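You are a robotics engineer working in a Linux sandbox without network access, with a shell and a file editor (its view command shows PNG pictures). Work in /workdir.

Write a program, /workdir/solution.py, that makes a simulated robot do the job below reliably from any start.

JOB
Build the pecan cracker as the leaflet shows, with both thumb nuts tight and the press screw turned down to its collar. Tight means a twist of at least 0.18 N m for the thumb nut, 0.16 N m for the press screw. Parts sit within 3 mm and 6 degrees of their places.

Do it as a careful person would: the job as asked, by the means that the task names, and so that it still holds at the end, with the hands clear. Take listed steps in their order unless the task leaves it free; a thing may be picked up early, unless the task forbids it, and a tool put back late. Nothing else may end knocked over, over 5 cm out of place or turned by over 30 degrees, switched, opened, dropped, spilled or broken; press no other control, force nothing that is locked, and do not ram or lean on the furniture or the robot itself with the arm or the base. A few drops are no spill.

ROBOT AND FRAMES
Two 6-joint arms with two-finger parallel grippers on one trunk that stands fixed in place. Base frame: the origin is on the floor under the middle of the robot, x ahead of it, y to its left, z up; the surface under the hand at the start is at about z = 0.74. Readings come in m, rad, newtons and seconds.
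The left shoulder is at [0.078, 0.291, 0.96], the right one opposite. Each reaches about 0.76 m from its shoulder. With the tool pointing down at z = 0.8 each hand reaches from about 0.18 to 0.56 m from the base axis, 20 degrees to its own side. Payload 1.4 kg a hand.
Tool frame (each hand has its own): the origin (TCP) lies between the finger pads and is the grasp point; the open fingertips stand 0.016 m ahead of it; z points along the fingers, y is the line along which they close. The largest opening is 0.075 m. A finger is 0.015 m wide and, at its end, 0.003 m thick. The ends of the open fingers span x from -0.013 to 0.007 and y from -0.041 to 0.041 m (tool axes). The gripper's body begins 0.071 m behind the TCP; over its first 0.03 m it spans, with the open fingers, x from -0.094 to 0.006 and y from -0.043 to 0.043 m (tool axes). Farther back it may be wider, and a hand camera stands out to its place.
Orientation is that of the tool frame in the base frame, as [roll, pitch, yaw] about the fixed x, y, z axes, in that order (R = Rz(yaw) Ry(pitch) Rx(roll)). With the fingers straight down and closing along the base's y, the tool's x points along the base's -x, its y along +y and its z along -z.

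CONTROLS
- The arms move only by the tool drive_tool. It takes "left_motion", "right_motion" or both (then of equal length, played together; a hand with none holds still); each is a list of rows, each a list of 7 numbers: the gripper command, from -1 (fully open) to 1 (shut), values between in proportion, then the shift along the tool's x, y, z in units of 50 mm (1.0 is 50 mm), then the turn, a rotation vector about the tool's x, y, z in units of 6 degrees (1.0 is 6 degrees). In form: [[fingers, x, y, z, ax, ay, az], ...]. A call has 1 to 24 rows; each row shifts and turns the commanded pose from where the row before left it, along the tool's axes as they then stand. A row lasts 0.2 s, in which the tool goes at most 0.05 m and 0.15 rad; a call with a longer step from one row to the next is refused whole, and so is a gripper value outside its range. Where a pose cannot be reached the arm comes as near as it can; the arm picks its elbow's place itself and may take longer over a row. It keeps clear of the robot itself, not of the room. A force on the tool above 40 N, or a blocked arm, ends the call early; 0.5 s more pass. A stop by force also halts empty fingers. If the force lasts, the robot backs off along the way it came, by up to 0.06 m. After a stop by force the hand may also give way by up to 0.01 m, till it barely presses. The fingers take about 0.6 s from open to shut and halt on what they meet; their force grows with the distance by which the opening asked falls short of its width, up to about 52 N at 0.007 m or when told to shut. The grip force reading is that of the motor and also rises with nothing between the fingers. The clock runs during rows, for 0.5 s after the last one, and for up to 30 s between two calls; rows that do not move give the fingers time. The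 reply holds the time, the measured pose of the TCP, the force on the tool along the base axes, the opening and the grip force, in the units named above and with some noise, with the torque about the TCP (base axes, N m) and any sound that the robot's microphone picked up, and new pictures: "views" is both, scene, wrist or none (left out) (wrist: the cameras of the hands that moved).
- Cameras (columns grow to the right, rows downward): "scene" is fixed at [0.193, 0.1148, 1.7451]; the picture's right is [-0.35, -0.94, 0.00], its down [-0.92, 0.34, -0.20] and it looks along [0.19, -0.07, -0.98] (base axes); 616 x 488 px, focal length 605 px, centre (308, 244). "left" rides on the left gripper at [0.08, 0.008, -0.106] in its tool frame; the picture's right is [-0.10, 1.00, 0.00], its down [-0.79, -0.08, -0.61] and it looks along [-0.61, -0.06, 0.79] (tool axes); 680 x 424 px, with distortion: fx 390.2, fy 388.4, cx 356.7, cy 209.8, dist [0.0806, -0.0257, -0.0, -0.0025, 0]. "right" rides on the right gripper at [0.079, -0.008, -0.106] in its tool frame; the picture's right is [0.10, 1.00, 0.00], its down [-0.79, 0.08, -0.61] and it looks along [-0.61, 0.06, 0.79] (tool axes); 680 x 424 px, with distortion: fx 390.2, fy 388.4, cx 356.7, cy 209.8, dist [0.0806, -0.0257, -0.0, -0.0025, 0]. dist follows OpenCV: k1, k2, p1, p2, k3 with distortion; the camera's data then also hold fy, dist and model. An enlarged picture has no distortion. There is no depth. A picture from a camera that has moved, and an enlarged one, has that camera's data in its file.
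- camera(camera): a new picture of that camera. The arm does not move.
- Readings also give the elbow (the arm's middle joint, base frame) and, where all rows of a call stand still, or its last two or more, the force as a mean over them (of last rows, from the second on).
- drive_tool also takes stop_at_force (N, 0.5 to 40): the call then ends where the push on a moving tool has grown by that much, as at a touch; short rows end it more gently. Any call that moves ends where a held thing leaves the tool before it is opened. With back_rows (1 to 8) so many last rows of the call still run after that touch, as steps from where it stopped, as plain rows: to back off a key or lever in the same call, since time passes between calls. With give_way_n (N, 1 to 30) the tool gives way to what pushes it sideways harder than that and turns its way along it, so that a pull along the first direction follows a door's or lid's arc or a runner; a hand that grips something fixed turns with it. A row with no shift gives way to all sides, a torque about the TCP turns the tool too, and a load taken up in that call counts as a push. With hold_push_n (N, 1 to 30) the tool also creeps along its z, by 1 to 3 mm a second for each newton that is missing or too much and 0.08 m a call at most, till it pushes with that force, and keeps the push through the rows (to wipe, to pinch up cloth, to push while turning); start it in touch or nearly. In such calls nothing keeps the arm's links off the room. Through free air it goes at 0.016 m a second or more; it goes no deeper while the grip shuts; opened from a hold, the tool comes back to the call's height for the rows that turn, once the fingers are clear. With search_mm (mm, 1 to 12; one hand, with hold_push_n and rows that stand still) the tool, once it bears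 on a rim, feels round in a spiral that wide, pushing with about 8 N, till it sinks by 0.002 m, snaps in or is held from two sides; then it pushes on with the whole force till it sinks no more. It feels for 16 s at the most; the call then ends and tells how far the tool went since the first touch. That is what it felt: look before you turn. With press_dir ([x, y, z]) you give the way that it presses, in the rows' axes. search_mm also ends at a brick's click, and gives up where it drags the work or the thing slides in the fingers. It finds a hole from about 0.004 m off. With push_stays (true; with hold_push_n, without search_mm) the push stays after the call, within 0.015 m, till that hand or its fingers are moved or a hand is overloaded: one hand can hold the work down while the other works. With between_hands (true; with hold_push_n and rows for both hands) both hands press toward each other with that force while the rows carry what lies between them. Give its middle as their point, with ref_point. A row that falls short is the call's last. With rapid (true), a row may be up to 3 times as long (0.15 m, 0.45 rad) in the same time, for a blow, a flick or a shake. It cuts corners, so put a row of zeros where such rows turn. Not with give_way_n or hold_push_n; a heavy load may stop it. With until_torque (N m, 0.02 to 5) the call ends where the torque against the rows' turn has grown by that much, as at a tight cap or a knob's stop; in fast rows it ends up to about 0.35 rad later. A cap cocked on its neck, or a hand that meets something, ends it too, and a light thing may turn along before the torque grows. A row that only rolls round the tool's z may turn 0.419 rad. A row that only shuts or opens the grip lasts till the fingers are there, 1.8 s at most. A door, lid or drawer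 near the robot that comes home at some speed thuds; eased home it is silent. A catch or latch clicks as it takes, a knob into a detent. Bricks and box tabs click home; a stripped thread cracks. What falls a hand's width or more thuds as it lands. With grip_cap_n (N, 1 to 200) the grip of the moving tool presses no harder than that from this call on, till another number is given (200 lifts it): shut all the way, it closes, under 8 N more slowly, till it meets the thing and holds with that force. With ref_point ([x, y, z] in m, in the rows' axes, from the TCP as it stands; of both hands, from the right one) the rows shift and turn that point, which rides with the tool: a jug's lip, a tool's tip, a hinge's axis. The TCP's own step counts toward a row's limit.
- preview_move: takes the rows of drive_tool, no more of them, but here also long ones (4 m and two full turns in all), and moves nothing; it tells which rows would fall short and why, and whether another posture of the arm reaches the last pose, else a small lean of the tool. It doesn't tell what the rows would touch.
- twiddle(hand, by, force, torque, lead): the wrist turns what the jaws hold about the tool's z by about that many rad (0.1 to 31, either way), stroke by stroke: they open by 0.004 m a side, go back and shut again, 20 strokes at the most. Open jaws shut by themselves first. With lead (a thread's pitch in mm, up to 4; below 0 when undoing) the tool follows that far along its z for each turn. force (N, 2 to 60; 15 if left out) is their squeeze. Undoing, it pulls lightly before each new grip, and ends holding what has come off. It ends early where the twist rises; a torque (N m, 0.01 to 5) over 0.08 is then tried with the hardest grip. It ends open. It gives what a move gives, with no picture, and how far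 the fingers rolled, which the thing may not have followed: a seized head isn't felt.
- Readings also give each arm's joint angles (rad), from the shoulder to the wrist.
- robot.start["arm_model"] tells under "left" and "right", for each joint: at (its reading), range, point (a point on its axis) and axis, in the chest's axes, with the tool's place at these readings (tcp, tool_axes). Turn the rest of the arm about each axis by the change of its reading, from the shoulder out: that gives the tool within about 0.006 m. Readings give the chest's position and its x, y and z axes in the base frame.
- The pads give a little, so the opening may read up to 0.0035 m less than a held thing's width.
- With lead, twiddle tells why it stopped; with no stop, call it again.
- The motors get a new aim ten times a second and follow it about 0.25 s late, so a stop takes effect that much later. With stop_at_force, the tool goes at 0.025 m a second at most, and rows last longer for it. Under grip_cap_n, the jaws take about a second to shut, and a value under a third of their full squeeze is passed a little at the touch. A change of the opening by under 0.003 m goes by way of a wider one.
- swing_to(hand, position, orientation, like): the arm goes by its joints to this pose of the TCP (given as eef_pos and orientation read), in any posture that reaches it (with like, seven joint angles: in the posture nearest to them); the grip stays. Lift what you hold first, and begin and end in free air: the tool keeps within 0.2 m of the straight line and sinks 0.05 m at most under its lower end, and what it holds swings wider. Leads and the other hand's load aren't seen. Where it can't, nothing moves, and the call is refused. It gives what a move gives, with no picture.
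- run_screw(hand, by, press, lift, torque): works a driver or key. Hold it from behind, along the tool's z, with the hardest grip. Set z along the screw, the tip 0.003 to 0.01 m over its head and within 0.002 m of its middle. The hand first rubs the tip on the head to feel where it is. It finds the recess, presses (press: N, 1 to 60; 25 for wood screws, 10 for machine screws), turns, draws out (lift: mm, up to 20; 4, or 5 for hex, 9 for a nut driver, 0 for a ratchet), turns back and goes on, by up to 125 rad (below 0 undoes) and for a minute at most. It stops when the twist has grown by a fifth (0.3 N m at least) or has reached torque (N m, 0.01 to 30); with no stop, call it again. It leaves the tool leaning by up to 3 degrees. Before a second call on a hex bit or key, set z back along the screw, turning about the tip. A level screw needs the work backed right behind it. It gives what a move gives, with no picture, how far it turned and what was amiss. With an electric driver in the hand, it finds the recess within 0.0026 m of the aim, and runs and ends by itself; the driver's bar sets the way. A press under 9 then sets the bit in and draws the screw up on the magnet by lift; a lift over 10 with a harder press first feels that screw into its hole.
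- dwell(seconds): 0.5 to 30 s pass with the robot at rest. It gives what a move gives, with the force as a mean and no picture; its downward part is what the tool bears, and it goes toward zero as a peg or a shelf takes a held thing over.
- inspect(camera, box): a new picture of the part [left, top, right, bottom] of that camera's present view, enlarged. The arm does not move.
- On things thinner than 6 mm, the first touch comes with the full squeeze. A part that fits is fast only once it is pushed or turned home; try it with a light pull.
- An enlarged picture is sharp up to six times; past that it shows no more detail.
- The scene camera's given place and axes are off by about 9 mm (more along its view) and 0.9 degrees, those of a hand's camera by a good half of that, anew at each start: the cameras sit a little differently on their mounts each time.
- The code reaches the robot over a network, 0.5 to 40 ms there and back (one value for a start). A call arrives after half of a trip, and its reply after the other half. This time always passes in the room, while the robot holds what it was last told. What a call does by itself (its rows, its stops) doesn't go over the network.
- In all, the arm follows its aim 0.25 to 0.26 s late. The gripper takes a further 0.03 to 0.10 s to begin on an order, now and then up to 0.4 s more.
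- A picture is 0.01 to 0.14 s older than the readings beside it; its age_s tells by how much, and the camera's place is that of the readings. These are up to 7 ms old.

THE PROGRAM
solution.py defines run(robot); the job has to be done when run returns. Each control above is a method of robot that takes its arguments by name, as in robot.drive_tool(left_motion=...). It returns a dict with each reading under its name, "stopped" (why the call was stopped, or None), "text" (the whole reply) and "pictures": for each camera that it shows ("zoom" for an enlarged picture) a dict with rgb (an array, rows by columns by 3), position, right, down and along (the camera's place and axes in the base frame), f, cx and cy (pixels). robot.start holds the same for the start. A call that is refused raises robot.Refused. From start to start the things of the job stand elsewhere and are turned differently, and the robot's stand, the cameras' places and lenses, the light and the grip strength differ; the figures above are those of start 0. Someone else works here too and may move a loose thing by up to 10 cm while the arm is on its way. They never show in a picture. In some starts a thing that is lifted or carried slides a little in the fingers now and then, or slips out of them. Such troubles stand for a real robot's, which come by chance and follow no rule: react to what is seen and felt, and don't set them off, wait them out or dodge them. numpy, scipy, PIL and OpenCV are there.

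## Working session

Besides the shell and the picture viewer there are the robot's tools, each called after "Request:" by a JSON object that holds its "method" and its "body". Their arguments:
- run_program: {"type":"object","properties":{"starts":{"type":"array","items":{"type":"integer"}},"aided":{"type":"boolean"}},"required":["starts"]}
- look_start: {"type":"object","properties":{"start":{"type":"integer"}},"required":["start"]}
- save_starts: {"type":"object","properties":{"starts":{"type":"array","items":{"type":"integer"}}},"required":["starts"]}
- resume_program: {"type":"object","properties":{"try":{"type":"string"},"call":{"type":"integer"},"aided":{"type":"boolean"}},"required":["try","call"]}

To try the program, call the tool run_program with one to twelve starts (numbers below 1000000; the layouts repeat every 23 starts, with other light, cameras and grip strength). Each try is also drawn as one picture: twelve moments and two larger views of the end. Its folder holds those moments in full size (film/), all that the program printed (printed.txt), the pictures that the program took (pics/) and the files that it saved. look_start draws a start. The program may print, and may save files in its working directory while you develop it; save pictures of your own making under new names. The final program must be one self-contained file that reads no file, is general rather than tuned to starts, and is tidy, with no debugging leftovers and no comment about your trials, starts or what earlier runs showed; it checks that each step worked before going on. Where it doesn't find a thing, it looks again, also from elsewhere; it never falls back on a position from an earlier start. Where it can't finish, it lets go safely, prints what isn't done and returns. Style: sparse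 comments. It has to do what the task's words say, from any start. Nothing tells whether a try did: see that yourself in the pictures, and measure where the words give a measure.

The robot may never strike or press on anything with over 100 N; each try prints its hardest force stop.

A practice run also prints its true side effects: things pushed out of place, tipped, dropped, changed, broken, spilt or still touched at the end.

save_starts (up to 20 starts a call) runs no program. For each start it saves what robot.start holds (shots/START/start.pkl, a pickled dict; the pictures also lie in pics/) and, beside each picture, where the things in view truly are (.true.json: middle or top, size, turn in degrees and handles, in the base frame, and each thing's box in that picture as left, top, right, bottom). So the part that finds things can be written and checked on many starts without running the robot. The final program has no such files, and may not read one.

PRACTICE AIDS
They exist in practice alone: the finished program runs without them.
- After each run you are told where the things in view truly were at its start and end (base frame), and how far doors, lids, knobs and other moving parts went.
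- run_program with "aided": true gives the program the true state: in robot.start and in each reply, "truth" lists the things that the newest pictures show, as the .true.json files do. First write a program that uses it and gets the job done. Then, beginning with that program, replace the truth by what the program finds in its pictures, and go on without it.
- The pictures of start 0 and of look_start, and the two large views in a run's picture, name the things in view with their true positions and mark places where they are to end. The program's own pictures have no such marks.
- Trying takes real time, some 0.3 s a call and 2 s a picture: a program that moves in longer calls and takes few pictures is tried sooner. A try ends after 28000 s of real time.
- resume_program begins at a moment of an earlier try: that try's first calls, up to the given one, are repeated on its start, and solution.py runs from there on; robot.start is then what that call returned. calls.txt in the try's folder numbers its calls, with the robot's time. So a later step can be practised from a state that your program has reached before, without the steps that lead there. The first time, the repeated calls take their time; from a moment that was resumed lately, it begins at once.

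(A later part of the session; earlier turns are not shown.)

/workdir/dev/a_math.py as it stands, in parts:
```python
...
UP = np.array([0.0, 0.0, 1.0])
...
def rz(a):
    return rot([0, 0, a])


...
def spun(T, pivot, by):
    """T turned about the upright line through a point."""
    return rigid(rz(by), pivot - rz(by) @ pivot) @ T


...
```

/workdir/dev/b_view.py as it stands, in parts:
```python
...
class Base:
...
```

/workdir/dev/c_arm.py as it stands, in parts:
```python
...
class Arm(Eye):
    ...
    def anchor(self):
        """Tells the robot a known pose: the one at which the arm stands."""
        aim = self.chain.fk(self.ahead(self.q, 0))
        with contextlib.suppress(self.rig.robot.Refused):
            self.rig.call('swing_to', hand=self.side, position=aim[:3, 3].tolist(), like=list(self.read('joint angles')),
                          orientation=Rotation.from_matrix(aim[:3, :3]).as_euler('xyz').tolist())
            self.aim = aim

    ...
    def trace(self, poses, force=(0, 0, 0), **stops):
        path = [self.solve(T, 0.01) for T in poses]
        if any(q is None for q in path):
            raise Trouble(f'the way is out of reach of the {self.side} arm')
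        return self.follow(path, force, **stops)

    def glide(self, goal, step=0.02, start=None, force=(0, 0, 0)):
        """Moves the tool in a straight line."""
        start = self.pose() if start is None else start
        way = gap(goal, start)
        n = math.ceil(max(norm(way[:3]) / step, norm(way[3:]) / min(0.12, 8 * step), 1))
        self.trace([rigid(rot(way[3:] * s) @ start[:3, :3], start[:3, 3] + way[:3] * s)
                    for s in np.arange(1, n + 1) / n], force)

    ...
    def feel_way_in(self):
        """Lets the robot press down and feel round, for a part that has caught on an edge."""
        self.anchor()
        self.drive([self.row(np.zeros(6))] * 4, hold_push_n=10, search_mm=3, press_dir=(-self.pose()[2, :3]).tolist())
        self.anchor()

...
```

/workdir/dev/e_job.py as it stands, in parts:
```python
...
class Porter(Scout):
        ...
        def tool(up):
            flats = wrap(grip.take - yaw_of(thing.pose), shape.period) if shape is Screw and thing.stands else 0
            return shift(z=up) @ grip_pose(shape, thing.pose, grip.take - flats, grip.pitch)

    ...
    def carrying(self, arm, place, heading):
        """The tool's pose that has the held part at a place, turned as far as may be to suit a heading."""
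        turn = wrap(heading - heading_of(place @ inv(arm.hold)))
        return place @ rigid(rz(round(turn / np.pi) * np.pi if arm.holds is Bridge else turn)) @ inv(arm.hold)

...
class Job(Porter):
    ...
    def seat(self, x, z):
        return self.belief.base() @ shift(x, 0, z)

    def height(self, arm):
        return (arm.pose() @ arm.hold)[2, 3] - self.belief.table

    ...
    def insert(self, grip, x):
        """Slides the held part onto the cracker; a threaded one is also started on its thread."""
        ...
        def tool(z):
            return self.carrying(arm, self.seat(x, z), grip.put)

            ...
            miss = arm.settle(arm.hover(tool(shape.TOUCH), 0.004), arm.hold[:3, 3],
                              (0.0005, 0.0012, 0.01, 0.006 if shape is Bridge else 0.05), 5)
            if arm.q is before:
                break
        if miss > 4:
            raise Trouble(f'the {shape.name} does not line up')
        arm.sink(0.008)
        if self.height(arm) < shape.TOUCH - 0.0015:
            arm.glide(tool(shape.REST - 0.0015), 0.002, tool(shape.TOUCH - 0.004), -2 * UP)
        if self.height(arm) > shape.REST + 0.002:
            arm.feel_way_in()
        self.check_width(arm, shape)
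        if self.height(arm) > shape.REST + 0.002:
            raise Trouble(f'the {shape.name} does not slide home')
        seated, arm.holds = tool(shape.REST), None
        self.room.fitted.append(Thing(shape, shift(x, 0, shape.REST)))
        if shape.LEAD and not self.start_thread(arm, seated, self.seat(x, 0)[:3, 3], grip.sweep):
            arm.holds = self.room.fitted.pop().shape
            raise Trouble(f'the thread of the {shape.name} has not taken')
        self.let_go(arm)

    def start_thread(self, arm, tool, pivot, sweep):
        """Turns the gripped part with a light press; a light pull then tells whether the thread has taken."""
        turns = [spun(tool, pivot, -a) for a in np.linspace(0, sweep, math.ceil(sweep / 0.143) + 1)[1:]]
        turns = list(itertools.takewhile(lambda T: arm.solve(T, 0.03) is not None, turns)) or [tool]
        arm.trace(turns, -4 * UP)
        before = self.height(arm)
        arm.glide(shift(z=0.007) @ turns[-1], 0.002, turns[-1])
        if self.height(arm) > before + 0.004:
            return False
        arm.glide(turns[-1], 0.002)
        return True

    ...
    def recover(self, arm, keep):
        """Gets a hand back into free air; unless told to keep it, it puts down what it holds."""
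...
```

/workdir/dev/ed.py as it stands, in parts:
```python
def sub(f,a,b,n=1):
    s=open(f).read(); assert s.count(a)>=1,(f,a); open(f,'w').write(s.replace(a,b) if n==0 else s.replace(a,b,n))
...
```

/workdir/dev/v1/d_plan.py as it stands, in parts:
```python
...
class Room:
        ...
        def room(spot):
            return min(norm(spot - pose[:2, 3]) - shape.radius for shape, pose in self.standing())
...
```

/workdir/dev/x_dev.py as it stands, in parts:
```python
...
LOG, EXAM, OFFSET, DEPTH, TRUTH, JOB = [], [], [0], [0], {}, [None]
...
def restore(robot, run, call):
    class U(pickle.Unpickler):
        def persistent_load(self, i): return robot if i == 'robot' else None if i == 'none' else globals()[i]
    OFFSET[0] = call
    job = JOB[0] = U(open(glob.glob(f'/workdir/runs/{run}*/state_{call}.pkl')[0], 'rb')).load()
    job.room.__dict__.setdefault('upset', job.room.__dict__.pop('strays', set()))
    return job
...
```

```bash
cd /workdir/dev; sed -n 220,400p b_view.py
```

```text
            self.solids += [(np.array(plate + [[0, 0, 1, self.END], [-0.69, 0, 0.72, 0.0165]]), None),
                            (np.array(plate + [[0, 0, 1, -0.005], [-0.47, 0, 0.88, 0.007]]), None)]

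    @staticmethod
    def tips(width):
        return np.array([[0.006, s * (width / 2 + 0.0017), 0.0155] for s in (-1, 1)])


class Base:
    name, radius, height, period, TURNS = 'base', 0.1, 0.117, np.pi, (1, 1)
    WAIST, PLATE, POST, SHOULDER = 0.016, 0.018, 0.06, 0.0905
    solids = [box(0.09, 0.04, 0, 0.016)] + [
        solid for x in (-POST, POST) for solid in (can(0.0075, 0.018, 0.0905, x), can(0.004, 0.09, 0.1165, x))]

    @staticmethod
    def outline(o):
        o.rectangle(0.0945, 0.0435, 0.016, 0.0161, 36, RED, -1, side=-1)
        for x in (-Base.POST, Base.POST):
            c = np.array([x, 0, 0])
            o.ring(c + Base.SHOULDER * UP, 0.0074, 24, WARM, 1)
            o.flanks(c, 0.0038, 0.107, 0.115, 6, WARM, 1)
            o.ring(c + Base.height * UP, 0.003, 14, WARM, 1, side=-1)
            if o.fine:
                o.flanks(c, 0.0074, 0.025, 0.087, 12, ANY, 0, 0.5)
                o.ring(c + 0.0182 * UP, 0.0074, 14, ANY, 0, 0.5, side=1)
        if o.fine:
            o.ring(0.025 * UP, 0.021, 48, LIGHT, -1, 0.7)
            o.ring(0.025 * UP, 0.0159, 40, LIGHT, 1, 0.7)


# For each loose part: WAIST is the height of its middle and HOLD that of the fingertips on it; WIDTH and OPEN are
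# gripper openings; TOUCH, REST and HOME are its heights over the table when it first meets the cracker, when it has
# slid on and when it is home. LIES are the tilts in which it may come to rest, each with a number of directions;
# on the cracker it may also lean.
LEANS = [(30, 8), (150, 8)]


class Cup:
    name, radius, height, period, TURNS = 'anvil cup', 0.014, 0.026, 0, (1, 1)
    WAIST, HOLD, WIDTH, OPEN = 0.013, 0.014, 0.027, 0.046
    TOUCH, REST, HOME, LEAD = 0.025, 0.018, 0.018, 0
    LIES = [(0, 1), (90, 12), (180, 1)]
    solids = [can(0.014, 0, 0.0255)]

    @staticmethod
    def outline(o):
        rounding = 0.0009 * (1 - math.tan(math.atan2(norm(o.eye[:2]), abs(o.eye[2])) / 2)) + 0.00003
        o.ring((0.026 - rounding) * UP, 0.014, 48, YELLOW, -1, side=-1)
        o.ring(rounding * UP, 0.014, 48, YELLOW, -1, side=1)
        o.flanks(np.zeros(3), 0.014, 0.002, 0.024, 12, YELLOW, -1)
        if o.fine:
            o.ring(0.026 * UP, 0.0111, 48, ANY, 0)


class Bridge:
    name, radius, height, period, TURNS = 'bridge', 0.078, 0.024, np.pi, (1, 1)
    WAIST, HOLD, WIDTH, OPEN = 0.012, 0.0175, 0.0283, 0.046
    TOUCH, REST, HOME, LEAD = 0.1165, 0.0905, 0.0905, 0
    BAR, LIES = 0.016, [(0, 11), (90, 18), (180, 11)]
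    solids = [box(0.077, 0.015, 0, BAR), can(0.014, BAR, 0.024)]

    @staticmethod
    def outline(o):
        o.rectangle(0.077, 0.01485, 0, Bridge.BAR, 36, RED, -1, side=-1)
        o.rectangle(0.077, 0.01485, 0, 0.0003, 36, RED, -1, 0.5, side=1)
        o.ring(0.0241 * UP, 0.0146, 36, YELLOW, -1, side=-1)
        for x in (-Base.POST, Base.POST):
            o.ring([x, 0, Bridge.BAR], 0.0047, 20, LIGHT, 1)
        if o.eye[2] < 0:
            for x, r in ((-Base.POST, 0.0047), (0, 0.0075), (Base.POST, 0.0047)):
                o.ring([x, 0, 0], r, 20, ANY, 0)
        if o.fine:
            o.rectangle(0.077, 0.01485, 0, Bridge.BAR, 36, ANY, 0, 0.7, side=1)
            o.ring(0.0241 * UP, 0.0146, 36, ANY, 0, side=1)
            o.ring(0.0241 * UP, 0.008, 28, ANY, 0, 0.7)


class Bush:
    solids = Bridge.solids[1:]


class Post:
    """Where the base is gripped to draw it over the table."""
    name, WAIST, HOLD, WIDTH, OPEN = 'post', 0.055, 0.05, 0.015, 0.044


class Nut:
    name, radius, height, period, TURNS = 'thumb nut', 0.014, 0.017, np.pi / 12, (1, 5)
    WAIST, HOLD, WIDTH, OPEN = 0.01, 0.004, 0.0265, 0.046
    TOUCH, REST, HOME, LEAD = 0.117, 0.1135, 0.1065, 0.00125
    LIES = [(0, 1), (90, 12), (180, 1)]
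    solids = [can(0.0132, 0.0038, 0.016), can(0.009, 0, 0.0038)]

    @staticmethod
    def outline(o):
        o.lobed(0.01365, 0.00035, 24, [(0.0038, 0), (0.0161, 0)], 144, YELLOW, -1)
        o.ring(0.017 * UP, 0.00435, 28, ANY, 0, 0.5)
        if o.eye[2] < 0.5 * norm(o.eye[:2]):
            o.ring(np.zeros(3), 0.009, 48, ANY, 0)
            o.ring(np.zeros(3), 0.0053, 28, ANY, 0)
            o.ring(0.0038 * UP, 0.0124, 48, ANY, 0, 0.5)
            o.flanks(np.zeros(3), 0.009, 0.0003, 0.0035, 4, ANY, 0)
        if o.fine:
            o.ring(0.017 * UP, 0.0124, 48, ANY, 0, 0.5)


class Screw:
    name, radius, height, period, TURNS = 'press screw', 0.0235, 0.075, np.pi / 3, (3, 6)
    WAIST, HOLD, WIDTH, OPEN = 0.065, 0.058, 0.045, 0.072
    TOUCH, REST, HOME, LEAD = 0.1155, 0.089, 0.0795, 0.0015
    COLLAR, LIES = 0.036, [(0, 1), (74, 12), (87, 12), (180, 1)]
    solids = [can(0.0205, 0.058, 0.072), can(0.011, COLLAR, 0.058), can(0.005, 0, COLLAR)]

    @staticmethod
    def outline(o):
        o.lobed(0.022, 0.00147, 6, [(0.0577, 0.0012), (0.0741, 0.0039)], 96, LIGHT, 1)
        if o.fine:
            o.flanks(np.zeros(3), 0.0049, 0.002, 0.026, 12, ANY, 0, 0.7)
            o.ring(0.0017 * UP, 0.0049, 16, ANY, 0, 0.5, side=1)
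            for z in (Screw.COLLAR, 0.0402):
                o.ring(z * UP, 0.0108, 32, ANY, 0, 0.5, side=1)


class Block:
    """A wooden block that is only in the way; it is known by the hole in its top."""
    name, radius, height = 'block', 0.05, 0.04
    WAIST, CORNERS = height, 0.012
    solids = [can(0.036 + CORNERS, 0, height)]


class Edges:
    """The edge points of a shape that an eye sees past some blockers, all in the shape's frame."""

    def __init__(self, shape, eye, fine, blockers=()):
        outline = Outline(eye, fine)
        shape.outline(outline)
        r = np.vstack(outline.rows)
        for other, pose, pad in [(shape, np.eye(4), -0.0005)] + [(*blocker, 0.001) for blocker in blockers]:
            back = inv(pose)
            for solid in other.solids:
                r = r[~crosses(apply(back, r[:, :3]), apply(back, eye), solid, pad)]
        self.X, self.out, self.along = r[:, :3], r[:, 3:6], r[:, 6:9]
        self.kind, self.sign, self.weight = r[:, 9].astype(int), r[:, 10], r[:, 11]

    def in_picture(self, view, M):
        P, R = apply(M, self.X), M[:3, :3]
        uv = view.project(P)
        t = view.project(P + 1e-4 * self.along @ R.T) - uv
        t /= norm(t, axis=1, keepdims=True) + 1e-12
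        n = np.c_[t[:, 1], -t[:, 0]]
        n *= np.sign(np.sum(n * (view.project(P + 1e-4 * self.out @ R.T) - uv), 1))[:, None]
        return uv, n, t, view.inside(uv) & (P[:, 2] > 0.02)

    def seek(self, view, uv, n, t, reach):
        """How far along each normal the picture's edge lies, and how strong it is."""
        step = max(0.5, reach / 14)
        k, g = int(np.ceil(reach / step)), max(1, round(1 / step))
        s = np.arange(-k - g, k + g + 1) * step
        line = uv[:, None] + s[None, :, None] * n[:, None]
        c = sum(view.sample(line + a * t[:, None]) for a in (-1.5, 0, 1.5)) / 3
        F, s, i = tints(c), s[g:-g], np.arange(len(uv))
        sharp = norm(c[:, 2 * g:] - c[:, :-2 * g], axis=2) / (c.sum(2).mean(1, keepdims=True) + 15)
        signed = (F[:, 2 * g:] - F[:, :-2 * g])[i, :, np.minimum(self.kind, LIGHT)] * self.sign[:, None]
        v = np.where((self.kind == ANY)[:, None], sharp, signed)
        peak = np.zeros(v.shape, bool)
        peak[:, 1:-1] = (v[:, 1:-1] >= v[:, :-2]) & (v[:, 1:-1] > v[:, 2:])
        j = np.clip(np.argmax(np.where(peak, v * np.exp(-(s / reach) ** 2), 0), 1), 1, len(s) - 2)
        a, b, c = v[i, j - 1], v[i, j], v[i, j + 1]
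        off = s[j] + step * np.clip(0.5 * (a - c) / np.minimum(a - 2 * b + c, -1e-9), -0.5, 0.5)
        return off, np.where(peak[i, j], b, 0)


class Fit:
    """Lays a shape's edges on a picture. M is its pose in the camera's frame."""

    def __init__(self, view, M, shape, spread, reaches, prior=None):
        self.spread, self.prior = spread, M if prior is None else prior
        stiff = np.diag(1 / np.square(spread))
        for reach in reaches:
            near = [(other, inv(M) @ pose) for other, pose in view.blockers]
            edges = Edges(shape, inv(M)[:3, 3], reach <= 3, near)
```

```bash
cd /workdir/runs; for d in 03[7-9]* 04*; do [ -f $d/trace.txt ] || continue; echo "== $d"; awk '/mount Bridge/{f=1} /mount Nut/{f=0} f' $d/trace.txt | grep -E "settle|sink|trace|feel_way|insert|inspect" | awk '/insert/{print; next} /settle/{s=$0; next} /sink/{print s} {print}' | sed -E 's/ +/ /g; s/lag \[[^]]*\]//; s/T \[.*//' | cut -c1-130; done
```

```text
== 037_start25
 123 insert Grip(2.0 left p14 take93 put283 sw0) 0
 143 settle 1.4 [-0.06 0.16 -0.34 0.4 0.65 -0.13]
 144 sink [ -0.91 0.44 111.95 1.71 -1.16] h-78  F [-3.1, 0.3, -0.5] 
 145 trace 12 True [ -0.88 0.45 104.1 -0.2 -0.3 ] h-78  F [2.2, -1.3, 16.2] 
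 148 feel_way_in [ 0.93 -0.01 90.21 -1.41 0.89] h-77  F [-1.0, -0.3, 0.2] 
 155 inspect model [ 0. 0. 90.5] seen [-0.03 0.14 90.24 0.33 0.23 0.03]
== 037_start26
 115 insert Grip(2.1 left p21 take-59 put31 sw0) 0
 141 insert Grip(2.1 left p21 take-60 put30 sw0) 0
 159 settle 1.2 [-0.16 0.05 0.86 0.24 0.14 0.15]
 160 sink [ -1.01 0.11 110.75 -1.65 0.1 ] h30  F [-0.3, 0.3, -0.2] 
 161 trace 12 True [ -1.3 0.25 104.08 0.16 -0.19] h29  F [2.4, -2.6, 14.3] 
 164 feel_way_in [ 0.57 2.18 90.17 -2.75 -4.05] h28  F [-0.5, 0.5, 0.0] 
 170 inspect model [ 0. 0. 90.5] seen [ 0.76 0.38 89.72 -0.75 0.15 0.66]
== 037_start32
 166 insert Grip(2.5 right p21 take63 put77 sw0) 0
 188 settle 1.8 [-0.54 -0.18 -0.19 -0.51 0.62 0.07]
 189 sink [ -0.01 -1.53 110.58 0.48 -2.31] h77  F [-2.1, -1.5, -0.2] 
 190 trace 12 True [-0.54 -0.54 90.01 -0.04 0.77] h77  F [1.4, 0.6, 7.2] 
 197 inspect model [ 0. 0. 90.5] seen [-0.29 -0.03 88.91 -0.2 -0.34 0.66]
== 037_start34
 149 insert Grip(3.3 right p28 take36 put99 sw0) 0
 176 settle 1.4 [ 0.05 0.41 -0.46 -0.19 0.39 -0.23]
 177 sink [ -0.84 0.35 112.99 1.43 0.47] h98  F [-0.8, -0.7, -1.1] 
 178 trace 12 True [ -1.39 0.97 105.29 0.43 -1.53] h99  F [2.4, -2.1, 15.5] 
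 181 feel_way_in [-0.89 2.65 90.55 -1.61 3.43] h99  F [0.2, 0.2, -0.6] 
 188 inspect model [ 0. 0. 90.5] seen [-0.51 0.41 90.26 -0.6 -0.02 -0.19]
== 038_start26
 119 insert Grip(2.1 left p21 take-59 put31 sw0) 0
 134 settle 1.1 [-0.46 0.04 -0.11 0.24 -0.23 -0.04]
 135 sink [ -1.16 -0.23 113.17 0.7 -0.58] h27  F [0.0, -0.7, 0.3] 
 136 trace 12 True [ -1.46 -0.62 104.15 -0.03 -0.24] h27  F [1.6, -4.1, 15.1] 
 139 feel_way_in [ 0.3 0.11 90.6 1.32 -0.36] h26  F [0.9, -1.6, 0.9] 
 145 inspect model [ 0. 0. 90.5] seen [ 0.89 -0. 89.9 -0.77 0.17 -0.05]
== 038_start32
 125 insert Grip(2.5 right p21 take63 put77 sw0) 0
 143 settle 1.8 [ 0.94 0.19 0.6 0.19 0.2 -0.06]
 144 sink [ 0.38 -0.7 109.39 0.09 1.7 ] h76  F [-1.3, -0.5, 0.6] 
 145 trace 12 True [ 0.4 -1.3 104.12 0.26 -0.1 ] h76  F [0.7, -0.8, 14.5] 
 148 feel_way_in [-0.49 0.17 90.54 0.45 -0.19] h76  F [-0.2, 0.2, -0.8] 
 155 inspect model [ 0. 0. 90.5] seen [ 1.21 0.37 90.63 -0.35 -1.42 -0.24]
== 038_start34
 246 insert Grip(4.5 right p35 take16 put77 sw0) 0
 271 settle 0.8 [ 0.11 0.24 0.42 -0.25 0.08 0.14]
 272 sink [ -1.58 -0.21 111.98 -1.44 -0.72] h77  F [0.3, 0.5, 0.5] 
 273 trace 12 True [-0.71 1.02 90.34 -0.47 0.09] h77  F [0.0, -0.1, 5.1] 
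 280 inspect model [ 0. 0. 90.5] seen [ 0.69 -0.14 90.26 -0.43 0.35 0.13]
== 041_start14
 150 insert Grip(2.4 left p21 take-75 put-109 sw0) 0
 169 settle 1.5 [-0.16 0.12 -0.76 0.74 0.14 -0. ]
 170 sink [ -1.2 0.95 110.23 1.01 0.98] h-109  F [-1.6, 3.8, -1.3] 
 171 trace 12 True [ -2.29 -0.08 103.63 -0.54 0.31] h-109  F [3.3, -1.4, 13.8] 
 174 feel_way_in [-1.01 -3.15 90.73 -0.75 0.86] h-109  F [-1.3, 0.4, -0.5] 
 182 inspect model [ 0. 0. 90.5] seen [ 0.46 -0.64 90.77 0.1 0.21 -0.27]
== 041_start15
== 042_start14
 131 insert Grip(2.1 left p21 take-67 put-101 sw0) 0
 157 settle 1.1 [-0.23 0.3 -0.56 0.48 0.05 -0.03]
 158 sink [ -1.13 0.21 110.42 0.74 0.69] h-100  F [-1.2, 1.2, 0.5] 
 159 trace 12 True [ -1.77 -0.01 103.29 -0.52 0.26] h-100  F [2.4, -0.9, 14.1] 
 162 feel_way_in [-0.01 -1.32 90.59 -0.65 0.17] h-100  F [-1.2, 0.8, -0.5] 
 170 inspect model [ 0. 0. 90.5] seen [ 0.21 -0.22 90.77 0.2 0.31 -0.17]
== 042_start15
 124 insert Grip(2.2 left p28 take55 put-17 sw0) 0
 148 settle 1.5 [-0.49 0.57 -0.8 0.09 0.38 0.09]
 149 sink [ 0.91 0.15 109.8 0.64 -0.44] h-16  F [0.2, -0.7, 1.8] 
 150 trace 12 True [-0.13 -0.46 89.6 0.07 -0.26] h-16  F [-0.2, 0.0, 8.3] 
 157 inspect model [ 0. 0. 90.5] seen [ 0.24 -0.5 90.55 1.03 -0.22 0.55]
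== 043_start16
 125 insert Grip(1.6 left p21 take-47 put-21 sw0) 0
 142 settle 2.1 [-0.8 0.25 -0.71 -0. 0.88 -0. ]
 143 sink [ -0.01 1.11 109.19 1.44 0.17] h-21  F [0.1, 0.3, 0.0] 
 144 trace 12 True [ 0.26 0.03 89.37 0.07 -0.24] h-21  F [3.8, -2.2, 9.5] 
 150 inspect model [ 0. 0. 90.5] seen [-0.17 -0.03 90.44 0.54 0.07 0.26]
== 043_start17
 129 insert Grip(4.3 left p35 take-59 put-36 sw0) 0
 161 insert Grip(4.3 left p35 take-59 put-36 sw0) 0
 186 settle 2.3 [-0.46 0.89 0.32 -0.54 -0.12 0.01]
 187 sink [ -1.59 1.76 107.44 0.95 -0.01] h-32  F [-3.9, 2.8, -0.1] 
 188 trace 12 True [-1.1 2.1 89.25 -0.97 0.66] h-32  F [5.1, -3.1, 10.2] 
 194 inspect model [ 0. 0. 90.5] seen [ 0.23 -0.21 90.45 0.25 0.08 -0.02]
== 043_start18
 117 insert Grip(1.8 left p7 take-7 put-55 sw0) 0
 142 insert Grip(2.2 left p0 take-8 put-61 sw0) 0
 170 insert Grip(2.1 left p7 take-8 put-61 sw0) 0
 185 settle 1.0 [-0.19 -0.25 -0.21 0.44 0.03 0.02]
 186 sink [ -1.04 1.43 110.2 1.18 0.04] h-61  F [-1.6, 1.1, 0.3] 
 187 trace 12 True [ -1.82 1.41 104.03 0.29 0.16] h-61  F [2.8, -3.2, 13.8] 
 190 feel_way_in [-0.74 0.1 90.76 0.54 0.24] h-61  F [-0.7, 0.0, -1.2] 
 197 inspect model [ 0. 0. 90.5] seen [-0.44 0.15 90.05 0.33 -0.09 0.02]
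== 043_start19
 150 insert Grip(4.2 left p35 take-63 put-52 sw0) 0
 179 settle 3.4 [-1.38 0.84 -2.85 0.3 -0.36 0.07]
 180 sink [ -1.29 0.24 105.65 0.33 0.9 ] h-51  F [-1.3, 1.7, 2.1] 
 181 trace 12 True [-1.46 0.21 88.61 0.18 -0.55] h-51  F [-0.4, 0.2, 6.3] 
 187 inspect model [ 0. 0. 90.5] seen [ 0.29 -0.95 91.21 0.15 0.06 -0.55]
== 044_start17
== 045_start20
 166 insert Grip(8.4 left p7 take-17 put17 sw0) 0
 188 settle 1.2 [ 0.25 0.24 1.21 0.1 -0. -0.04]
 189 sink [ -1.18 0.87 110.5 1.01 -0.58] h17  F [-4.8, 1.6, -1.8] 
 190 trace 12 True [ -1.43 0.84 105.16 0.59 -0.19] h17  F [2.2, -1.2, 10.3] 
 193 feel_way_in [ 0.11 -0.47 91.07 0.31 0.06] h17  F [4.3, -1.9, 0.9] 
 202 inspect model [ 0. 0. 90.5] seen [ 0.01 -0.01 91.35 0.25 0.74 -0.04]
== 045_start21
 149 insert Grip(2.0 left p14 take-68 put-114 sw0) 0
 167 settle 1.5 [-0.2 -0.25 0.98 0.37 0.27 -0.22]
 168 sink [ -0.6 -0.39 109.65 0.31 1.27] h-113  F [-2.1, 2.6, -1.0] 
 169 trace 12 True [ -1.01 -0.41 104.45 -0.07 -0.18] h-113  F [3.3, -3.0, 16.1] 
 172 feel_way_in [ -0.24 -1.18 106.23 -0.18 -0.98] h-113  F [0.6, 0.0, -0.4] 
 174 insert Grip(2.0 left p14 take-68 put-114 sw0) 0
 191 settle 1.0 [ 0.36 -0.17 0.46 0. 0.4 0.06]
 192 sink [ -0.82 0.11 111.3 -0.06 0.99] h-113  F [-1.3, 1.3, -0.1] 
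 193 trace 12 True [ -0.7 -0.01 104.38 -0.06 -0.22] h-113  F [3.3, -3.0, 16.3] 
 196 feel_way_in [ -0.2 -0.35 106.45 -0.4 -1.18] h-113  F [-0.3, 0.5, 0.8] 
 198 insert Grip(2.0 left p14 take-68 put-114 sw0) 0
 216 settle 1.6 [-0.02 0.49 -0.56 0.61 0.33 -0.11]
 217 sink [ -0.76 0.69 110.17 0.45 1.2 ] h-113  F [-1.2, 1.5, -0.4] 
 218 trace 12 True [ -1.34 0.3 104.47 0.09 0.24] h-113  F [3.3, -2.5, 15.0] 
 221 feel_way_in [-0.1 -0.51 91.09 0.03 0.84] h-113  F [-0.7, 0.2, -1.0] 
 228 inspect model [ 0. 0. 90.5] seen [ 0. 0.24 90.83 0.1 0.15 0.58]
== 045_start22
 144 insert Grip(2.0 left p21 take46 put-85 sw0) 0
 164 settle 1.5 [-0.04 0.07 -0.26 0.15 0.82 -0.05]
 165 sink [ -0.94 0.19 110.7 0.35 1.61] h-84  F [-1.5, 0.7, -0.4] 
 166 trace 12 True [ -1.2 0.13 105.31 0.06 0.07] h-85  F [2.4, 1.8, 17.5] 
 169 feel_way_in [-0.19 -0.74 90.45 -0.44 -1.47] h-85  F [-0.8, -0.7, 0.0] 
 177 inspect model [ 0. 0. 90.5] seen [-0.73 0.43 91.29 0.47 0.23 0.28]
== 045_start40
 178 insert Grip(2.2 left p21 take80 put-74 sw0) 0
 211 insert Grip(2.2 left p21 take17 put293 sw0) 0
 229 settle 1.5 [-0.01 0.04 -0.93 0.16 0.67 0.03]
 230 sink [ -0.43 0.65 110.16 1.42 -1.17] h-67  F [-1.9, 0.6, 0.3] 
 231 trace 12 True [ -0.44 0.52 104.08 0.27 -0.3 ] h-67  F [3.5, -1.7, 14.9] 
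 234 feel_way_in [-0.41 -1.24 90.73 -0.14 -0.49] h-67  F [2.6, -1.3, 0.5] 
 241 inspect model [ 0. 0. 90.5] seen [-0.15 -0.18 90.38 0.24 0.13 -0.66]
```

```bash
cd /workdir/dev; mkdir -p v10 && cp a_math.py b_view.py c_arm.py d_plan.py e_job.py x_dev.py v10/; cat y_haul.py; cat ed.py; cat d_plan.py
```

```text
def run(robot):
    job = restore(robot, '043_start17', 55)
    try:
        job.draw_near(); job.get_ready()
        for arm in job.arms: job.park(arm)
    finally:
        pickle.dump(dict(log=LOG, exam=EXAM), open('log.pkl', 'wb'))
def sub(f,a,b,n=1):
    s=open(f).read(); assert s.count(a)>=1,(f,a); open(f,'w').write(s.replace(a,b) if n==0 else s.replace(a,b,n))
def between(f,a,b,new):
    s=open(f).read(); i=s.index(a); j=s.index(b,i+len(a)) if b else len(s); open(f,'w').write(s[:i]+new+s[j:])


# ---------------------------------------------------------------- the room and the choice of grips

@dataclass(eq=False)
class Thing:
    shape: type
    pose: np.ndarray
    eye: Eye = None
    sure: bool = True

    @property
    def error(self):
        return self.eye.ERROR

    @property
    def middle(self):
        return waist(self.shape, self.pose)

    @property
    def stands(self):
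        return tilt_of(self.pose) < 0.1


class Trunk:
    """The robot's own deck and shoulder, about the point under a shoulder."""
    solids = [box(0.25, 0.8, 0.7, 0.858, -0.145), can(0.06, 0.86, 1.0)]


def hand_balls(width):
    """Balls (x, y, z, radius) that cover the hand and its camera, in the tool's frame."""
    balls = [(0.087, 0, -0.114, 0.017)] + [(-0.044, 0, z, 0.034) for z in (-0.12, -0.16, -0.2)]
    for z, front in ((0.016, -0.007), (0.005, -0.018), (-0.01, -0.035), (-0.025, -0.06), (-0.04, -0.085),
                     (-0.057, -0.094), (-0.09, -0.094)):
        outer = width / 2 + min(0.009 - 0.316 * z, 0.028)
        across = np.linspace(0, outer, 5) if z == -0.057 else (width / 2, outer)
        along = np.linspace(front, 0.0065, 2 + int(-front / 0.012))
        balls += [(x, s * y, z, 0) for x in along for y in across for s in (-1, 1)]
    return np.array(balls)


class Room:
    """What stands where. Fitted parts are kept in the base's frame, loose things in the room's."""
    XS, YS = np.arange(0.46, 0.8, 0.01), np.arange(-0.5, 0.6, 0.01)

    def __init__(self, belief):
        self.belief, self.loose, self.fitted, self.has_base = belief, [], [], False
        self.upset = set()
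        self.bare = self.pale = np.zeros((len(self.YS), len(self.XS)), bool)
        self.wall = np.full(len(self.YS), 2.0)

    @property
    def strays(self):
        """The shapes that may have fallen, and so may lie anywhere and anyhow."""
        return {shape for shape in self.upset if self.missing(shape)}

    def parts(self, without=None):
        return [(t.shape, self.belief.base() @ t.pose) for t in self.fitted if t is not without]

    def cracker(self, without=None):
        return [] if without is Base else [(Base, self.belief.base())] * self.has_base + self.parts(without)

    def standing(self, without=None):
        return self.cracker(without) + [(t.shape, t.pose) for t in self.loose if t is not without]

    def around(self, arm, without=None):
        return self.standing(without) + [(Trunk, shift(*arm.shoulder))]

    def hides(self, arm, T, point, without=None):
        """Whether something stands between a point and the camera of a hand at T."""
        lens = apply(T, arm.mount[:3, 3])
        return any(crosses(apply(inv(pose), [point + 0.25 * (lens - point)]), apply(inv(pose), lens), solid, 0.01)[0]
                   for shape, pose in self.around(arm, without) for solid in shape.solids)

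    def top(self):
        return max([self.belief.table + Base.height] + [highest(*thing) for thing in self.standing()])

    def all(self, shape):
        return [t for t in self.loose if t.shape is shape]

    def seated(self, shape, x):
        return next((t for t in self.fitted if t.shape is shape and abs(t.pose[0, 3] - x) < 0.01), None)

    def missing(self, shape):
        return (2 if shape is Nut else 1) - sum(t.shape is shape for t in self.fitted) - (shape is Base and self.has_base)

    def known(self, shape):
        return sum(t.sure for t in self.all(shape))

    def mimics(self, thing, point):
        """Whether a sighting is just that of a fitted part at a point, taken for something else."""
        return (norm(in_line(thing.eye.camera()[:3, 3], thing.middle, point[2]) - point) < 0.014
                and not (thing.sure and thing.middle[2] > point[2] + 0.008))

    def enter(self, thing):
        """Notes a thing, in place of what was thought to be there and of its own older sightings."""
        def apart(other):
            return norm(other.middle[:2] - thing.middle[:2])
        if any(self.mimics(thing, apply(pose, (shape.height - 0.005) * UP)) for shape, pose in self.parts()):
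            return
        if thing.sure or self.known(thing.shape) < self.missing(thing.shape):
            self.loose = [t for t in self.loose if apart(t) > 0.015 + t.error or t.sure > thing.sure]
            same = self.all(thing.shape)
            if same and len(same) >= self.missing(thing.shape):
                self.loose.remove(min(same, key=lambda t: (t.sure, apart(t))))
            self.loose.append(thing)

    def explains(self, shapes, guess, eye):
        """Whether a suspect is just a thing that is known as well or better, a piece of one, or print on the leaflet."""
        lens, point = eye.camera()[:3, 3], waist(shapes[0], guess)
        for t in self.loose:
            apart = norm(in_line(lens, point, t.middle[2]) - t.middle)
            if t.sure and t.shape in shapes and t.error <= eye.ERROR and apart < 0.6 * t.shape.radius + eye.ERROR / 2:
                return True
            if t.sure and t.shape is Bridge and Nut in shapes and apart < 0.02:
                return True
        if self.strays & set(shapes) and point[0] > np.interp(point[1], self.YS, self.wall) + 0.02:
            return True
        return self.has_base and self.off_base(point) < 0 and (shapes == [Bridge] or not self.strays & set(shapes))

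    def off_base(self, points, base=None):
        """How far some points keep from the base's plate, seen from above."""
        points = apply(inv(self.belief.base() if base is None else base), np.atleast_2d(points))
        return distance(points * [1, 1, 0] + 0.008 * UP, Base.solids[0]).min()

    def margins(self, base):
        return np.array([self.off_base(apply(t.pose, corners(t.shape)), base) for t in self.loose])

    def guesses(self, shape, lens, point, yaw):
        """The poses that a stray may have if it is seen in line with a point."""
        table = self.belief.table
        near = [z for z in {Base.PLATE, shape.REST} if self.off_base(in_line(lens, point, table + z + shape.WAIST)) < 0.03]
        return [(shape, pose) for z in (0, *near)
                for pose in lies(shape, shape.LIES + LEANS * (z > 0), lens, point, yaw, table + z)]

    def note_ground(self, colours):
        """Far table that shows paper and never wood lies behind the foot of the leaflet."""
        cells = np.stack(np.broadcast_arrays(self.XS, self.YS[:, None], colours.table), -1)
        self.bare, self.pale = self.bare | colours.at(colours.wood, cells), self.pale | colours.at(colours.pale, cells)
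        covered = grow(opened(self.pale & ~self.bare, 3), 3)
        self.wall = np.where(covered.any(1), self.XS[covered.argmax(1)], 2.0)

    def nearness(self, arm, X, radii=0, without=None):
        """A cost for how near some balls come to anything; infinite where they would touch."""
        cost = 0.0
        for shape, pose in self.around(arm, without):
            if shape is Trunk or norm(pose[:2, 3] - X[:, :2].mean(0)) < 0.2 + shape.radius:
                P = apply(inv(pose), X)
                for solid in shape.solids:
                    free = np.min(distance(P, solid) - radii)
                    if free < (-Block.CORNERS if shape is Block else 0.001):
                        return np.inf
                    cost += (0.018 / (max(free, 0) + 0.005)) ** 2 - 3000 * min(free, 0)
        return cost + min(max(self.overreach(X, radii) + 0.02, 0) / 0.012, 3) ** 2

    def overreach(self, X, radii):
        """How far some balls reach past the leaflet's face."""
        return np.max(X[:, 0] + radii - np.interp(X[:, 1], self.YS, self.wall) - 0.36 * (X[:, 2] - self.belief.table))

    def crowding(self, arm, q, T, balls, without=None):
        """A cost for a pose of the hand and of the wrist's motor. The table is no higher than the thing to be taken."""
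        tool, axes, points = arm.chain.frames(q)
        motor = apply(inv(tool), points[4] + np.outer([0, 0.045], axes[4]))
        balls = np.vstack([balls, np.c_[motor, [0.037] * 2]])
        X = apply(T, balls[:, :3])
        level = min(self.belief.table, lowest(without.shape, without.pose) if without in self.loose else np.inf)
        if np.min(X[:, 2] - balls[:, 3] + 0.05 * balls[:, 2]) < level + 0.002:
            return np.inf
        return self.nearness(arm, X, balls[:, 3], without) + 2.0 * self.hides(arm, T, T[:3, 3], without)

    def lets_pass(self, arm, T, balls):
        """Whether a hand at T is clear of all that is known, and above what may have been overlooked."""
        q, X = arm.solve(T), apply(T, balls[:, :3])
        unseen = Block.height if self.known(Screw) or arm.holds is Screw else Screw.height
        return (q is not None and np.min(X[:, 2] - balls[:, 3]) > self.belief.table + unseen - 0.005
                and self.overreach(X, balls[:, 3]) < 0 and self.crowding(arm, q, T, balls) < np.inf)

    def free_spots(self):
        """Places on the table where a part can be put down; first those that are roomy and between the arms."""
        def merit(spot):
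            gaps = [norm(spot[:2] - pose[:2, 3]) - shape.radius for shape, pose in self.standing()]
            return min([0.11, *gaps]) - 0.2 * abs(spot[1])
        spots = [np.array([x, y, self.belief.table]) for x in (0.3, 0.34, 0.38, 0.42) for y in np.arange(-0.18, 0.33, 0.04)]
        return sorted(spots, key=merit, reverse=True)


def bearing(arm, point):
    return math.atan2(point[1] - arm.shoulder[1], point[0] - arm.shoulder[0])


def rolls(shape, pose):
    """Whether a part can only be righted by rolling it over, in a shallow grip."""
    return shape is Bridge and tilt_of(pose) > 0.6


def grip_pose(shape, pose, heading, pitch):
    """The tool's pose when it holds a part."""
    R, point = hand_axes(heading, pitch), waist(shape, pose)
    low = max(-(R @ [x, 0, 0.007])[2] for x in (-0.007, 0.0065))
    point[2] = max(point[2], low + (pose[2, 3] + shape.HOLD if tilt_of(pose) < 0.3 else lowest(shape, pose) + 0.004))
    if rolls(shape, pose):
        point[2] = low + highest(shape, pose) - 0.007
    return rigid(R, point - R @ [0, 0, 0.009])


def raised(arm, T, z, reach=np.inf):
    """T lifted to a height and drawn in to a reach, leaning as little as need be."""
    way, out = bearing(arm, T[:3, 3]), min(norm(T[:2, 3] - arm.shoulder), reach)
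    place = np.r_[arm.shoulder + out * rz(way)[:2, 0], max(z, T[2, 3])]
    for lean in sorted(np.arange(-0.6, 0.9, 0.05), key=abs):
        U = rigid(rot(-lean * rz(way)[:, 1]) @ T[:3, :3], place)
        if arm.solve(U) is not None:
            return U
    raise Trouble(f'the {arm.side} arm cannot rise there')


def looking(arm, point, R, height):
    """A pose with the given axes whose camera, `height` over a point, sees it below the fingertips."""
    ray = R @ arm.lens()[:3, :3] @ [0, -0.26, 1]
    return rigid(R, point + ray * height / min(ray[2], -0.35) - R @ arm.lens()[:3, 3])


@dataclass(eq=False)
class Grip:
    cost: float
    arm: Arm
    pitch: float
    take: float
    put: float
    sweep: float = 0.0


class Planner:
    """Chooses the arm and the hand's pitch and headings, for carrying a part and for turning it."""
    STEP, STEEP = rad([10, 30])
    EASY = 0.5
    PITCHES = rad([14, 7, 0, -8, 21, 28, 35, 41])

    def __init__(self, scout):
        self.scout, self.arms, self.room = scout, scout.arms, scout.room

    def cost(self, arm, thing, pose, heading, pitch, balls, slide=0.0):
        return self.unease(arm, grip_pose(thing.shape, pose, heading, pitch), balls, thing, slide)

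    def unease(self, arm, T, balls, thing=None, slide=0.0):
        """A cost for a pose of the hand, which also needs reach to spare above it."""
        q, above = arm.solve(T, 0.1), arm.solve(shift(z=0.035 + slide) @ T, 0.06)
        if q is None or above is None:
            return np.inf
        spare = np.r_[q - arm.chain.limits[:, 0], arm.chain.limits[:, 1] - q].min()
        return (self.room.crowding(arm, q, T, balls, thing) + (0.12 / spare) ** 2 + (0.35 / (above[2] - Arm.STRAIGHT)) ** 2
                + 0.15 * wrap(heading_of(T) - bearing(arm, T[:3, 3])) ** 2)

    def lean(self, pitch):
        off = pitch - self.PITCHES[0]
        return 4 * off ** 2 + 60 * max(off, 0) ** 4

    def round(self, arm, pose):
        return bearing(arm, pose[:3, 3]) + self.STEP * np.arange(-11, 12)

    def sweeps(self, arm, thing, pose, pitch, slide=0.0):
        """The arcs over which the hand can turn a threaded part: cost, first heading and angle.
        A steep hand strays from a long arc."""
        balls, headings = hand_balls(thing.shape.OPEN - 0.006), self.round(arm, pose)
        costs = np.array([self.cost(arm, thing, pose, h, pitch, balls, slide) for h in headings])
        return [(costs[i - n:i + 1].max() + 3 * (18 / n - 1), headings[i], n * self.STEP)
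                for n in (6, 9, 12, 15, 18)[:2 if pitch > self.STEEP else 5] for i in range(n, len(headings))]

    def reachable(self, arm, shape, pose, pitch, *headings):
        self.scout.make_way(arm)
        poses = [grip_pose(shape, pose, h, pitch) for h in headings]
        return arm.passes([arm.solve(T) for T in (raised(arm, poses[0], self.room.top() + 0.05), *poses)])

    def best(self, grips, tests):
        """The cheapest grip that the robot's own check lets pass."""
        verdicts = {}
        for grip in sorted((g for g in grips if g.cost < np.inf), key=lambda g: g.cost):
            for k, (shape, pose, headings) in enumerate(tests(grip)):
                key = k, grip.arm.side, grip.pitch, headings
                if key not in verdicts:
                    verdicts[key] = self.reachable(grip.arm, shape, pose, grip.pitch, *headings)
                if not verdicts[key]:
                    break
            else:
                return grip
            if len(verdicts) > 40:
                break
        return None

    def grips(self, thing, goal, threads):
        shape, grips, slide = thing.shape, [], thing.shape.TOUCH - thing.shape.REST - 0.005
        wide, narrow = hand_balls(shape.OPEN), hand_balls(shape.WIDTH + 0.01)
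        for arm, pitch in itertools.product(self.arms, self.PITCHES):
            headings = self.round(arm, thing.pose)
            if shape is Screw:
                headings = yaw_of(thing.pose) + shape.period * np.arange(6)
            takes = [(self.cost(arm, thing, thing.pose, h, pitch, wide) + self.lean(pitch), h) for h in headings]
            takes = [take for take in takes if take[0] < np.inf]
            if shape is Bridge:
                for (cost, h), flip in itertools.product(takes, (0, np.pi)):
                    put = h - yaw_of(thing.pose) + yaw_of(goal) + flip
                    cost += self.cost(arm, thing, goal, put, pitch, narrow, slide) + 1.5 * math.cos(put - yaw_of(goal)) ** 2
                    grips.append(Grip(cost, arm, pitch, h, put))
            elif takes:
                puts = self.sweeps(arm, thing, goal, pitch, slide) if threads else [
                    (self.cost(arm, thing, goal, h, pitch, narrow, slide), h, 0) for h in self.round(arm, goal)]
                grips += [Grip(a + b, arm, pitch, take, put, sweep)
                          for a, take in sorted(takes)[:6] for b, put, sweep in sorted(puts)[:8]]
        return [grip for grip in grips if grip.cost < np.inf]

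    def carrying(self, thing, goal, threads):
        return self.best(self.grips(thing, goal, threads),
                         lambda g: [(thing.shape, thing.pose, (g.take,)), (thing.shape, goal, (g.put, g.put - g.sweep))])

    def rightings(self, thing):
        """Grips on a fallen part; good ones let the hand swing it far toward upright."""
        shape, pose, tilt, grips = thing.shape, thing.pose, tilt_of(thing.pose), []
        rolled, balls = rolls(shape, pose), hand_balls(shape.OPEN)
        least, most = rad([-48, 62] if shape is Screw and tilt < 2 else [-32, 48])
        for arm, pitch in itertools.product(self.arms, rad(np.arange(-32, 49, 8))):
            for heading in self.round(arm, pose):
                ahead, across = rz(heading)[:, :2].T
                skew = abs(across @ pose[:3, 0 if rolled else 2])
                swing = pitch - least if ahead @ pose[:3, 2] < 0 else most - pitch
                if skew < 0.35:
                    cost = self.cost(arm, thing, pose, heading, pitch, balls) + (skew / 0.1) ** 2 + pitch ** 2
                    cost += 4 * pitch ** 2 if rolled else 15 * max(tilt - swing, 0)
                    grips.append(Grip(cost, arm, pitch, heading, heading))
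        return [grip for grip in grips if grip.cost < np.inf]

    def righting(self, thing):
        grip = self.best(self.rightings(thing), lambda g: [(thing.shape, thing.pose, (g.take,))])
        if not grip:
            raise Trouble(f'the {thing.shape.name} is out of reach')
        return grip

    def place_aside(self, arm):
        """A pose on a free spot for the held part, as near upright as the hand can bring it."""
        shape, tool, balls = arm.holds, arm.pose(), hand_balls(arm.width + 0.008)
        held, spots = tool @ arm.hold, self.room.free_spots()[:5]
        axis = held[:3, 0] if rolls(shape, held) else tool[:3, 1]
        turns = sorted((rot(a * axis) @ held[:3, :3] for a in rad(np.arange(-100, 101, 5))), key=tilt_of)
        turns[0] = rot(np.cross(turns[0][:, 2], UP)) @ turns[0] if tilt_of(turns[0]) < 0.35 else turns[0]
        for R in turns:
            if shape is Screw and 0.02 < tilt_of(R) < 1.2:
                continue
            places = [resting(shape, rz(a) @ R, spot) for spot in spots for a in rad(np.arange(0, 360, 20))]
            costs = [self.unease(arm, place @ inv(arm.hold), balls) for place in places]
            costs = [cost + 3 * self.room.nearness(arm, apply(place, corners(shape))) if cost < np.inf else cost
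                     for cost, place in zip(costs, places)]
            if min(costs) < np.inf:
                return places[np.argmin(costs)]
        raise Trouble(f'there is no room to put the {shape.name} down')

    def turning(self, thing, pose):
        grips = [Grip(cost + self.lean(pitch) + 0.5 * arm.parked, arm, pitch, first, first, sweep)
                 for arm, pitch in itertools.product(self.arms, self.PITCHES)
                 for cost, first, sweep in self.sweeps(arm, thing, pose, pitch)
                 if thing.shape is not Screw or abs(wrap(sweep, Screw.period)) < 0.01]
        return self.best(grips, lambda g: [(thing.shape, pose, (g.put, g.put - g.sweep))])

    def stretch(self, base):
        """How far the nearer arm has to reach for the farthest seat."""
        return max(min(norm(apply(base, [x, 0, 0])[:2] - arm.shoulder) for arm in self.arms)
                   for x in (-Base.POST, 0, Base.POST))

    def hauls(self, base, x):
        """The free ways along which a post can draw the base, which sways and swings round behind it; with costs."""
        least, axis = np.minimum(self.room.margins(base) - 0.006, 0.02), base[:3, 0] * np.sign(x)
        for skew in rad(np.arange(-90, 91, 10)):
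            for length in np.arange(1, 17) / 100:
                way, sway = length * rz(skew) @ axis, math.copysign(min(1.5 * length, 0.12), skew)
                swing = skew - 2 * math.atan(math.tan(skew / 2) * math.exp(-length / (2 * Base.POST)))
                ends = [shift(*way) @ spun(base, apply(base, [x, 0, 0]), a) for a in (-sway, swing + sway)]
                if any(np.any(self.room.margins(end) < least) for end in ends):
                    break
                stretch = np.mean([self.stretch(end) for end in ends])
                if stretch < self.stretch(base) - 0.02:
                    yield 100 * max(stretch - self.EASY, 0) + 15 * length + 3 * (length > 0.055) + 2 * skew ** 2, way

    def hauling(self):
        """A grip on a post, that post's place on the base and the way to draw it; None if there is none."""
        base, balls, plans = self.room.belief.base(), hand_balls(Post.OPEN), {}
        for arm in self.arms:
            x = min(-Base.POST, Base.POST, key=lambda x: norm(apply(base, [x, 0, 0])[:2] - arm.shoulder))
            post = base @ shift(x)
            for cost, way in sorted(self.hauls(base, x), key=lambda haul: haul[0])[:12]:
                for pitch, turn in itertools.product(self.PITCHES, (0, -0.5, 0.5)):
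                    heading = math.atan2(-way[1], -way[0]) + turn
                    T = grip_pose(Post, post, heading, pitch)
                    more = self.unease(arm, T, balls) + self.lean(pitch) + 8 * turn ** 2
                    more += sum(self.unease(arm, shift(*s * way) @ T, balls, Base) for s in (0.5, 1))
                    plans[Grip(cost + more / 3, arm, pitch, heading, heading)] = x, way
        grip = self.best(plans, lambda g: [(Post, base @ shift(plans[g][0]), (g.take,))])
        return grip and (grip, *plans[grip])
```

```bash
cd /workdir/dev; cat > p1.py <<'E'
from ed import *
sub('e_job.py',"""            arm.glide(tool(shape.REST - 0.0015), 0.002, tool(shape.TOUCH - 0.004), -2 * UP)
        if self.height(arm) > shape.REST + 0.002:
            arm.feel_way_in()
""","""            arm.glide(tool(shape.REST - 0.0015), 0.002, tool(shape.TOUCH - 0.004), -2 * UP)
            if shape is Bridge and self.height(arm) > Base.STEP - 0.004 and self.rock(arm, tool(Base.STEP - 0.005)):
                arm.glide(tool(shape.REST - 0.0015), 0.002, tool(self.height(arm)), -2 * UP)
        if self.height(arm) > shape.REST + 0.002:
            arm.feel_way_in()
""")
sub('e_job.py',"""    def start_thread(self""","""    def rock(self, arm, tool):
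        \"\"\"Works a bridge that has caught on the posts' steps to and fro. Tells whether it got over them.\"\"\"
        for k in range(8):
            turned = spun(tool, self.seat(0, 0)[:3, 3], 0.02 * (k % 3 - 1))
            arm.trace([turned] * 2, 3 * rz(2.4 * k)[:, 0] - 2 * UP)
            if self.height(arm) < Base.STEP - 0.004:
                return True
        return False

    def start_thread(self""")
sub('b_view.py',"WAIST, PLATE, POST, SHOULDER = 0.016, 0.018, 0.06, 0.0905","WAIST, PLATE, POST, SHOULDER, STEP = 0.016, 0.018, 0.06, 0.0905, 0.1065")
E
python3 p1.py
cat > y_rock.py <<'E'
def run(robot):
    job = restore(robot, '045_start21', 149)
    def no_go(self, arm, way=UP):
        arm.holds = self.room.fitted.pop().shape
        arm.anchor()
        arm.glide(self.carrying(arm, self.seat(0, 0.135), self.grip.put), 0.003)
    Job.let_go = no_go
    try:
        for k in range(5):
            try: job.insert(job.grip, 0)
            except Trouble: job.recover(job.grip.arm, True)
    finally:
        pickle.dump(dict(log=LOG, exam=EXAM), open('log.pkl', 'wb'))
E
./mk.sh x_dev.py y_rock.py
```

```text
(no output)
```

Request:
{"method": "resume_program", "body": {"try": "045_start21", "call": 149}}

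```text
start 21: the program ran to its end; ended at 334 s after 128 calls; force stops 0; side effects: cracker bridge is still touched; picture: runs/046_start21/film.png
truly, at the start (base frame, m): cracker base middle [0.339, -0.026, 0.798], turned -37.0 degrees; anvil cup middle [0.524, 0.254, 0.753], turned -160.0 degrees; cracker bridge middle [0.335, 0.261, 0.752], turned 8.0 degrees; thumb nut middle [0.445, 0.138, 0.748], turned 89.0 degrees; thumb nut middle [0.511, -0.079, 0.748], turned -57.0 degrees; press screw middle [0.534, 0.035, 0.777], turned -47.0 degrees; oak block middle [0.455, -0.24, 0.76], turned -90.0 degrees; berry sprig middle [0.538, 0.656, 0.786], turned -90.0 degrees; gilded pecan sprig middle [0.612, 0.656, 0.786], turned -90.0 degrees
truly, at the end (base frame, m): cracker base middle [0.339, -0.026, 0.798], turned -37.0 degrees; anvil cup middle [0.338, -0.026, 0.771], turned 136.0 degrees; cracker bridge middle [0.339, -0.023, 0.885], turned -37.0 degrees; thumb nut middle [0.445, 0.138, 0.748], turned 89.0 degrees; thumb nut middle [0.511, -0.079, 0.748], turned -57.0 degrees; press screw middle [0.534, 0.035, 0.777], turned -47.0 degrees; oak block middle [0.455, -0.24, 0.76], turned -90.0 degrees
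```

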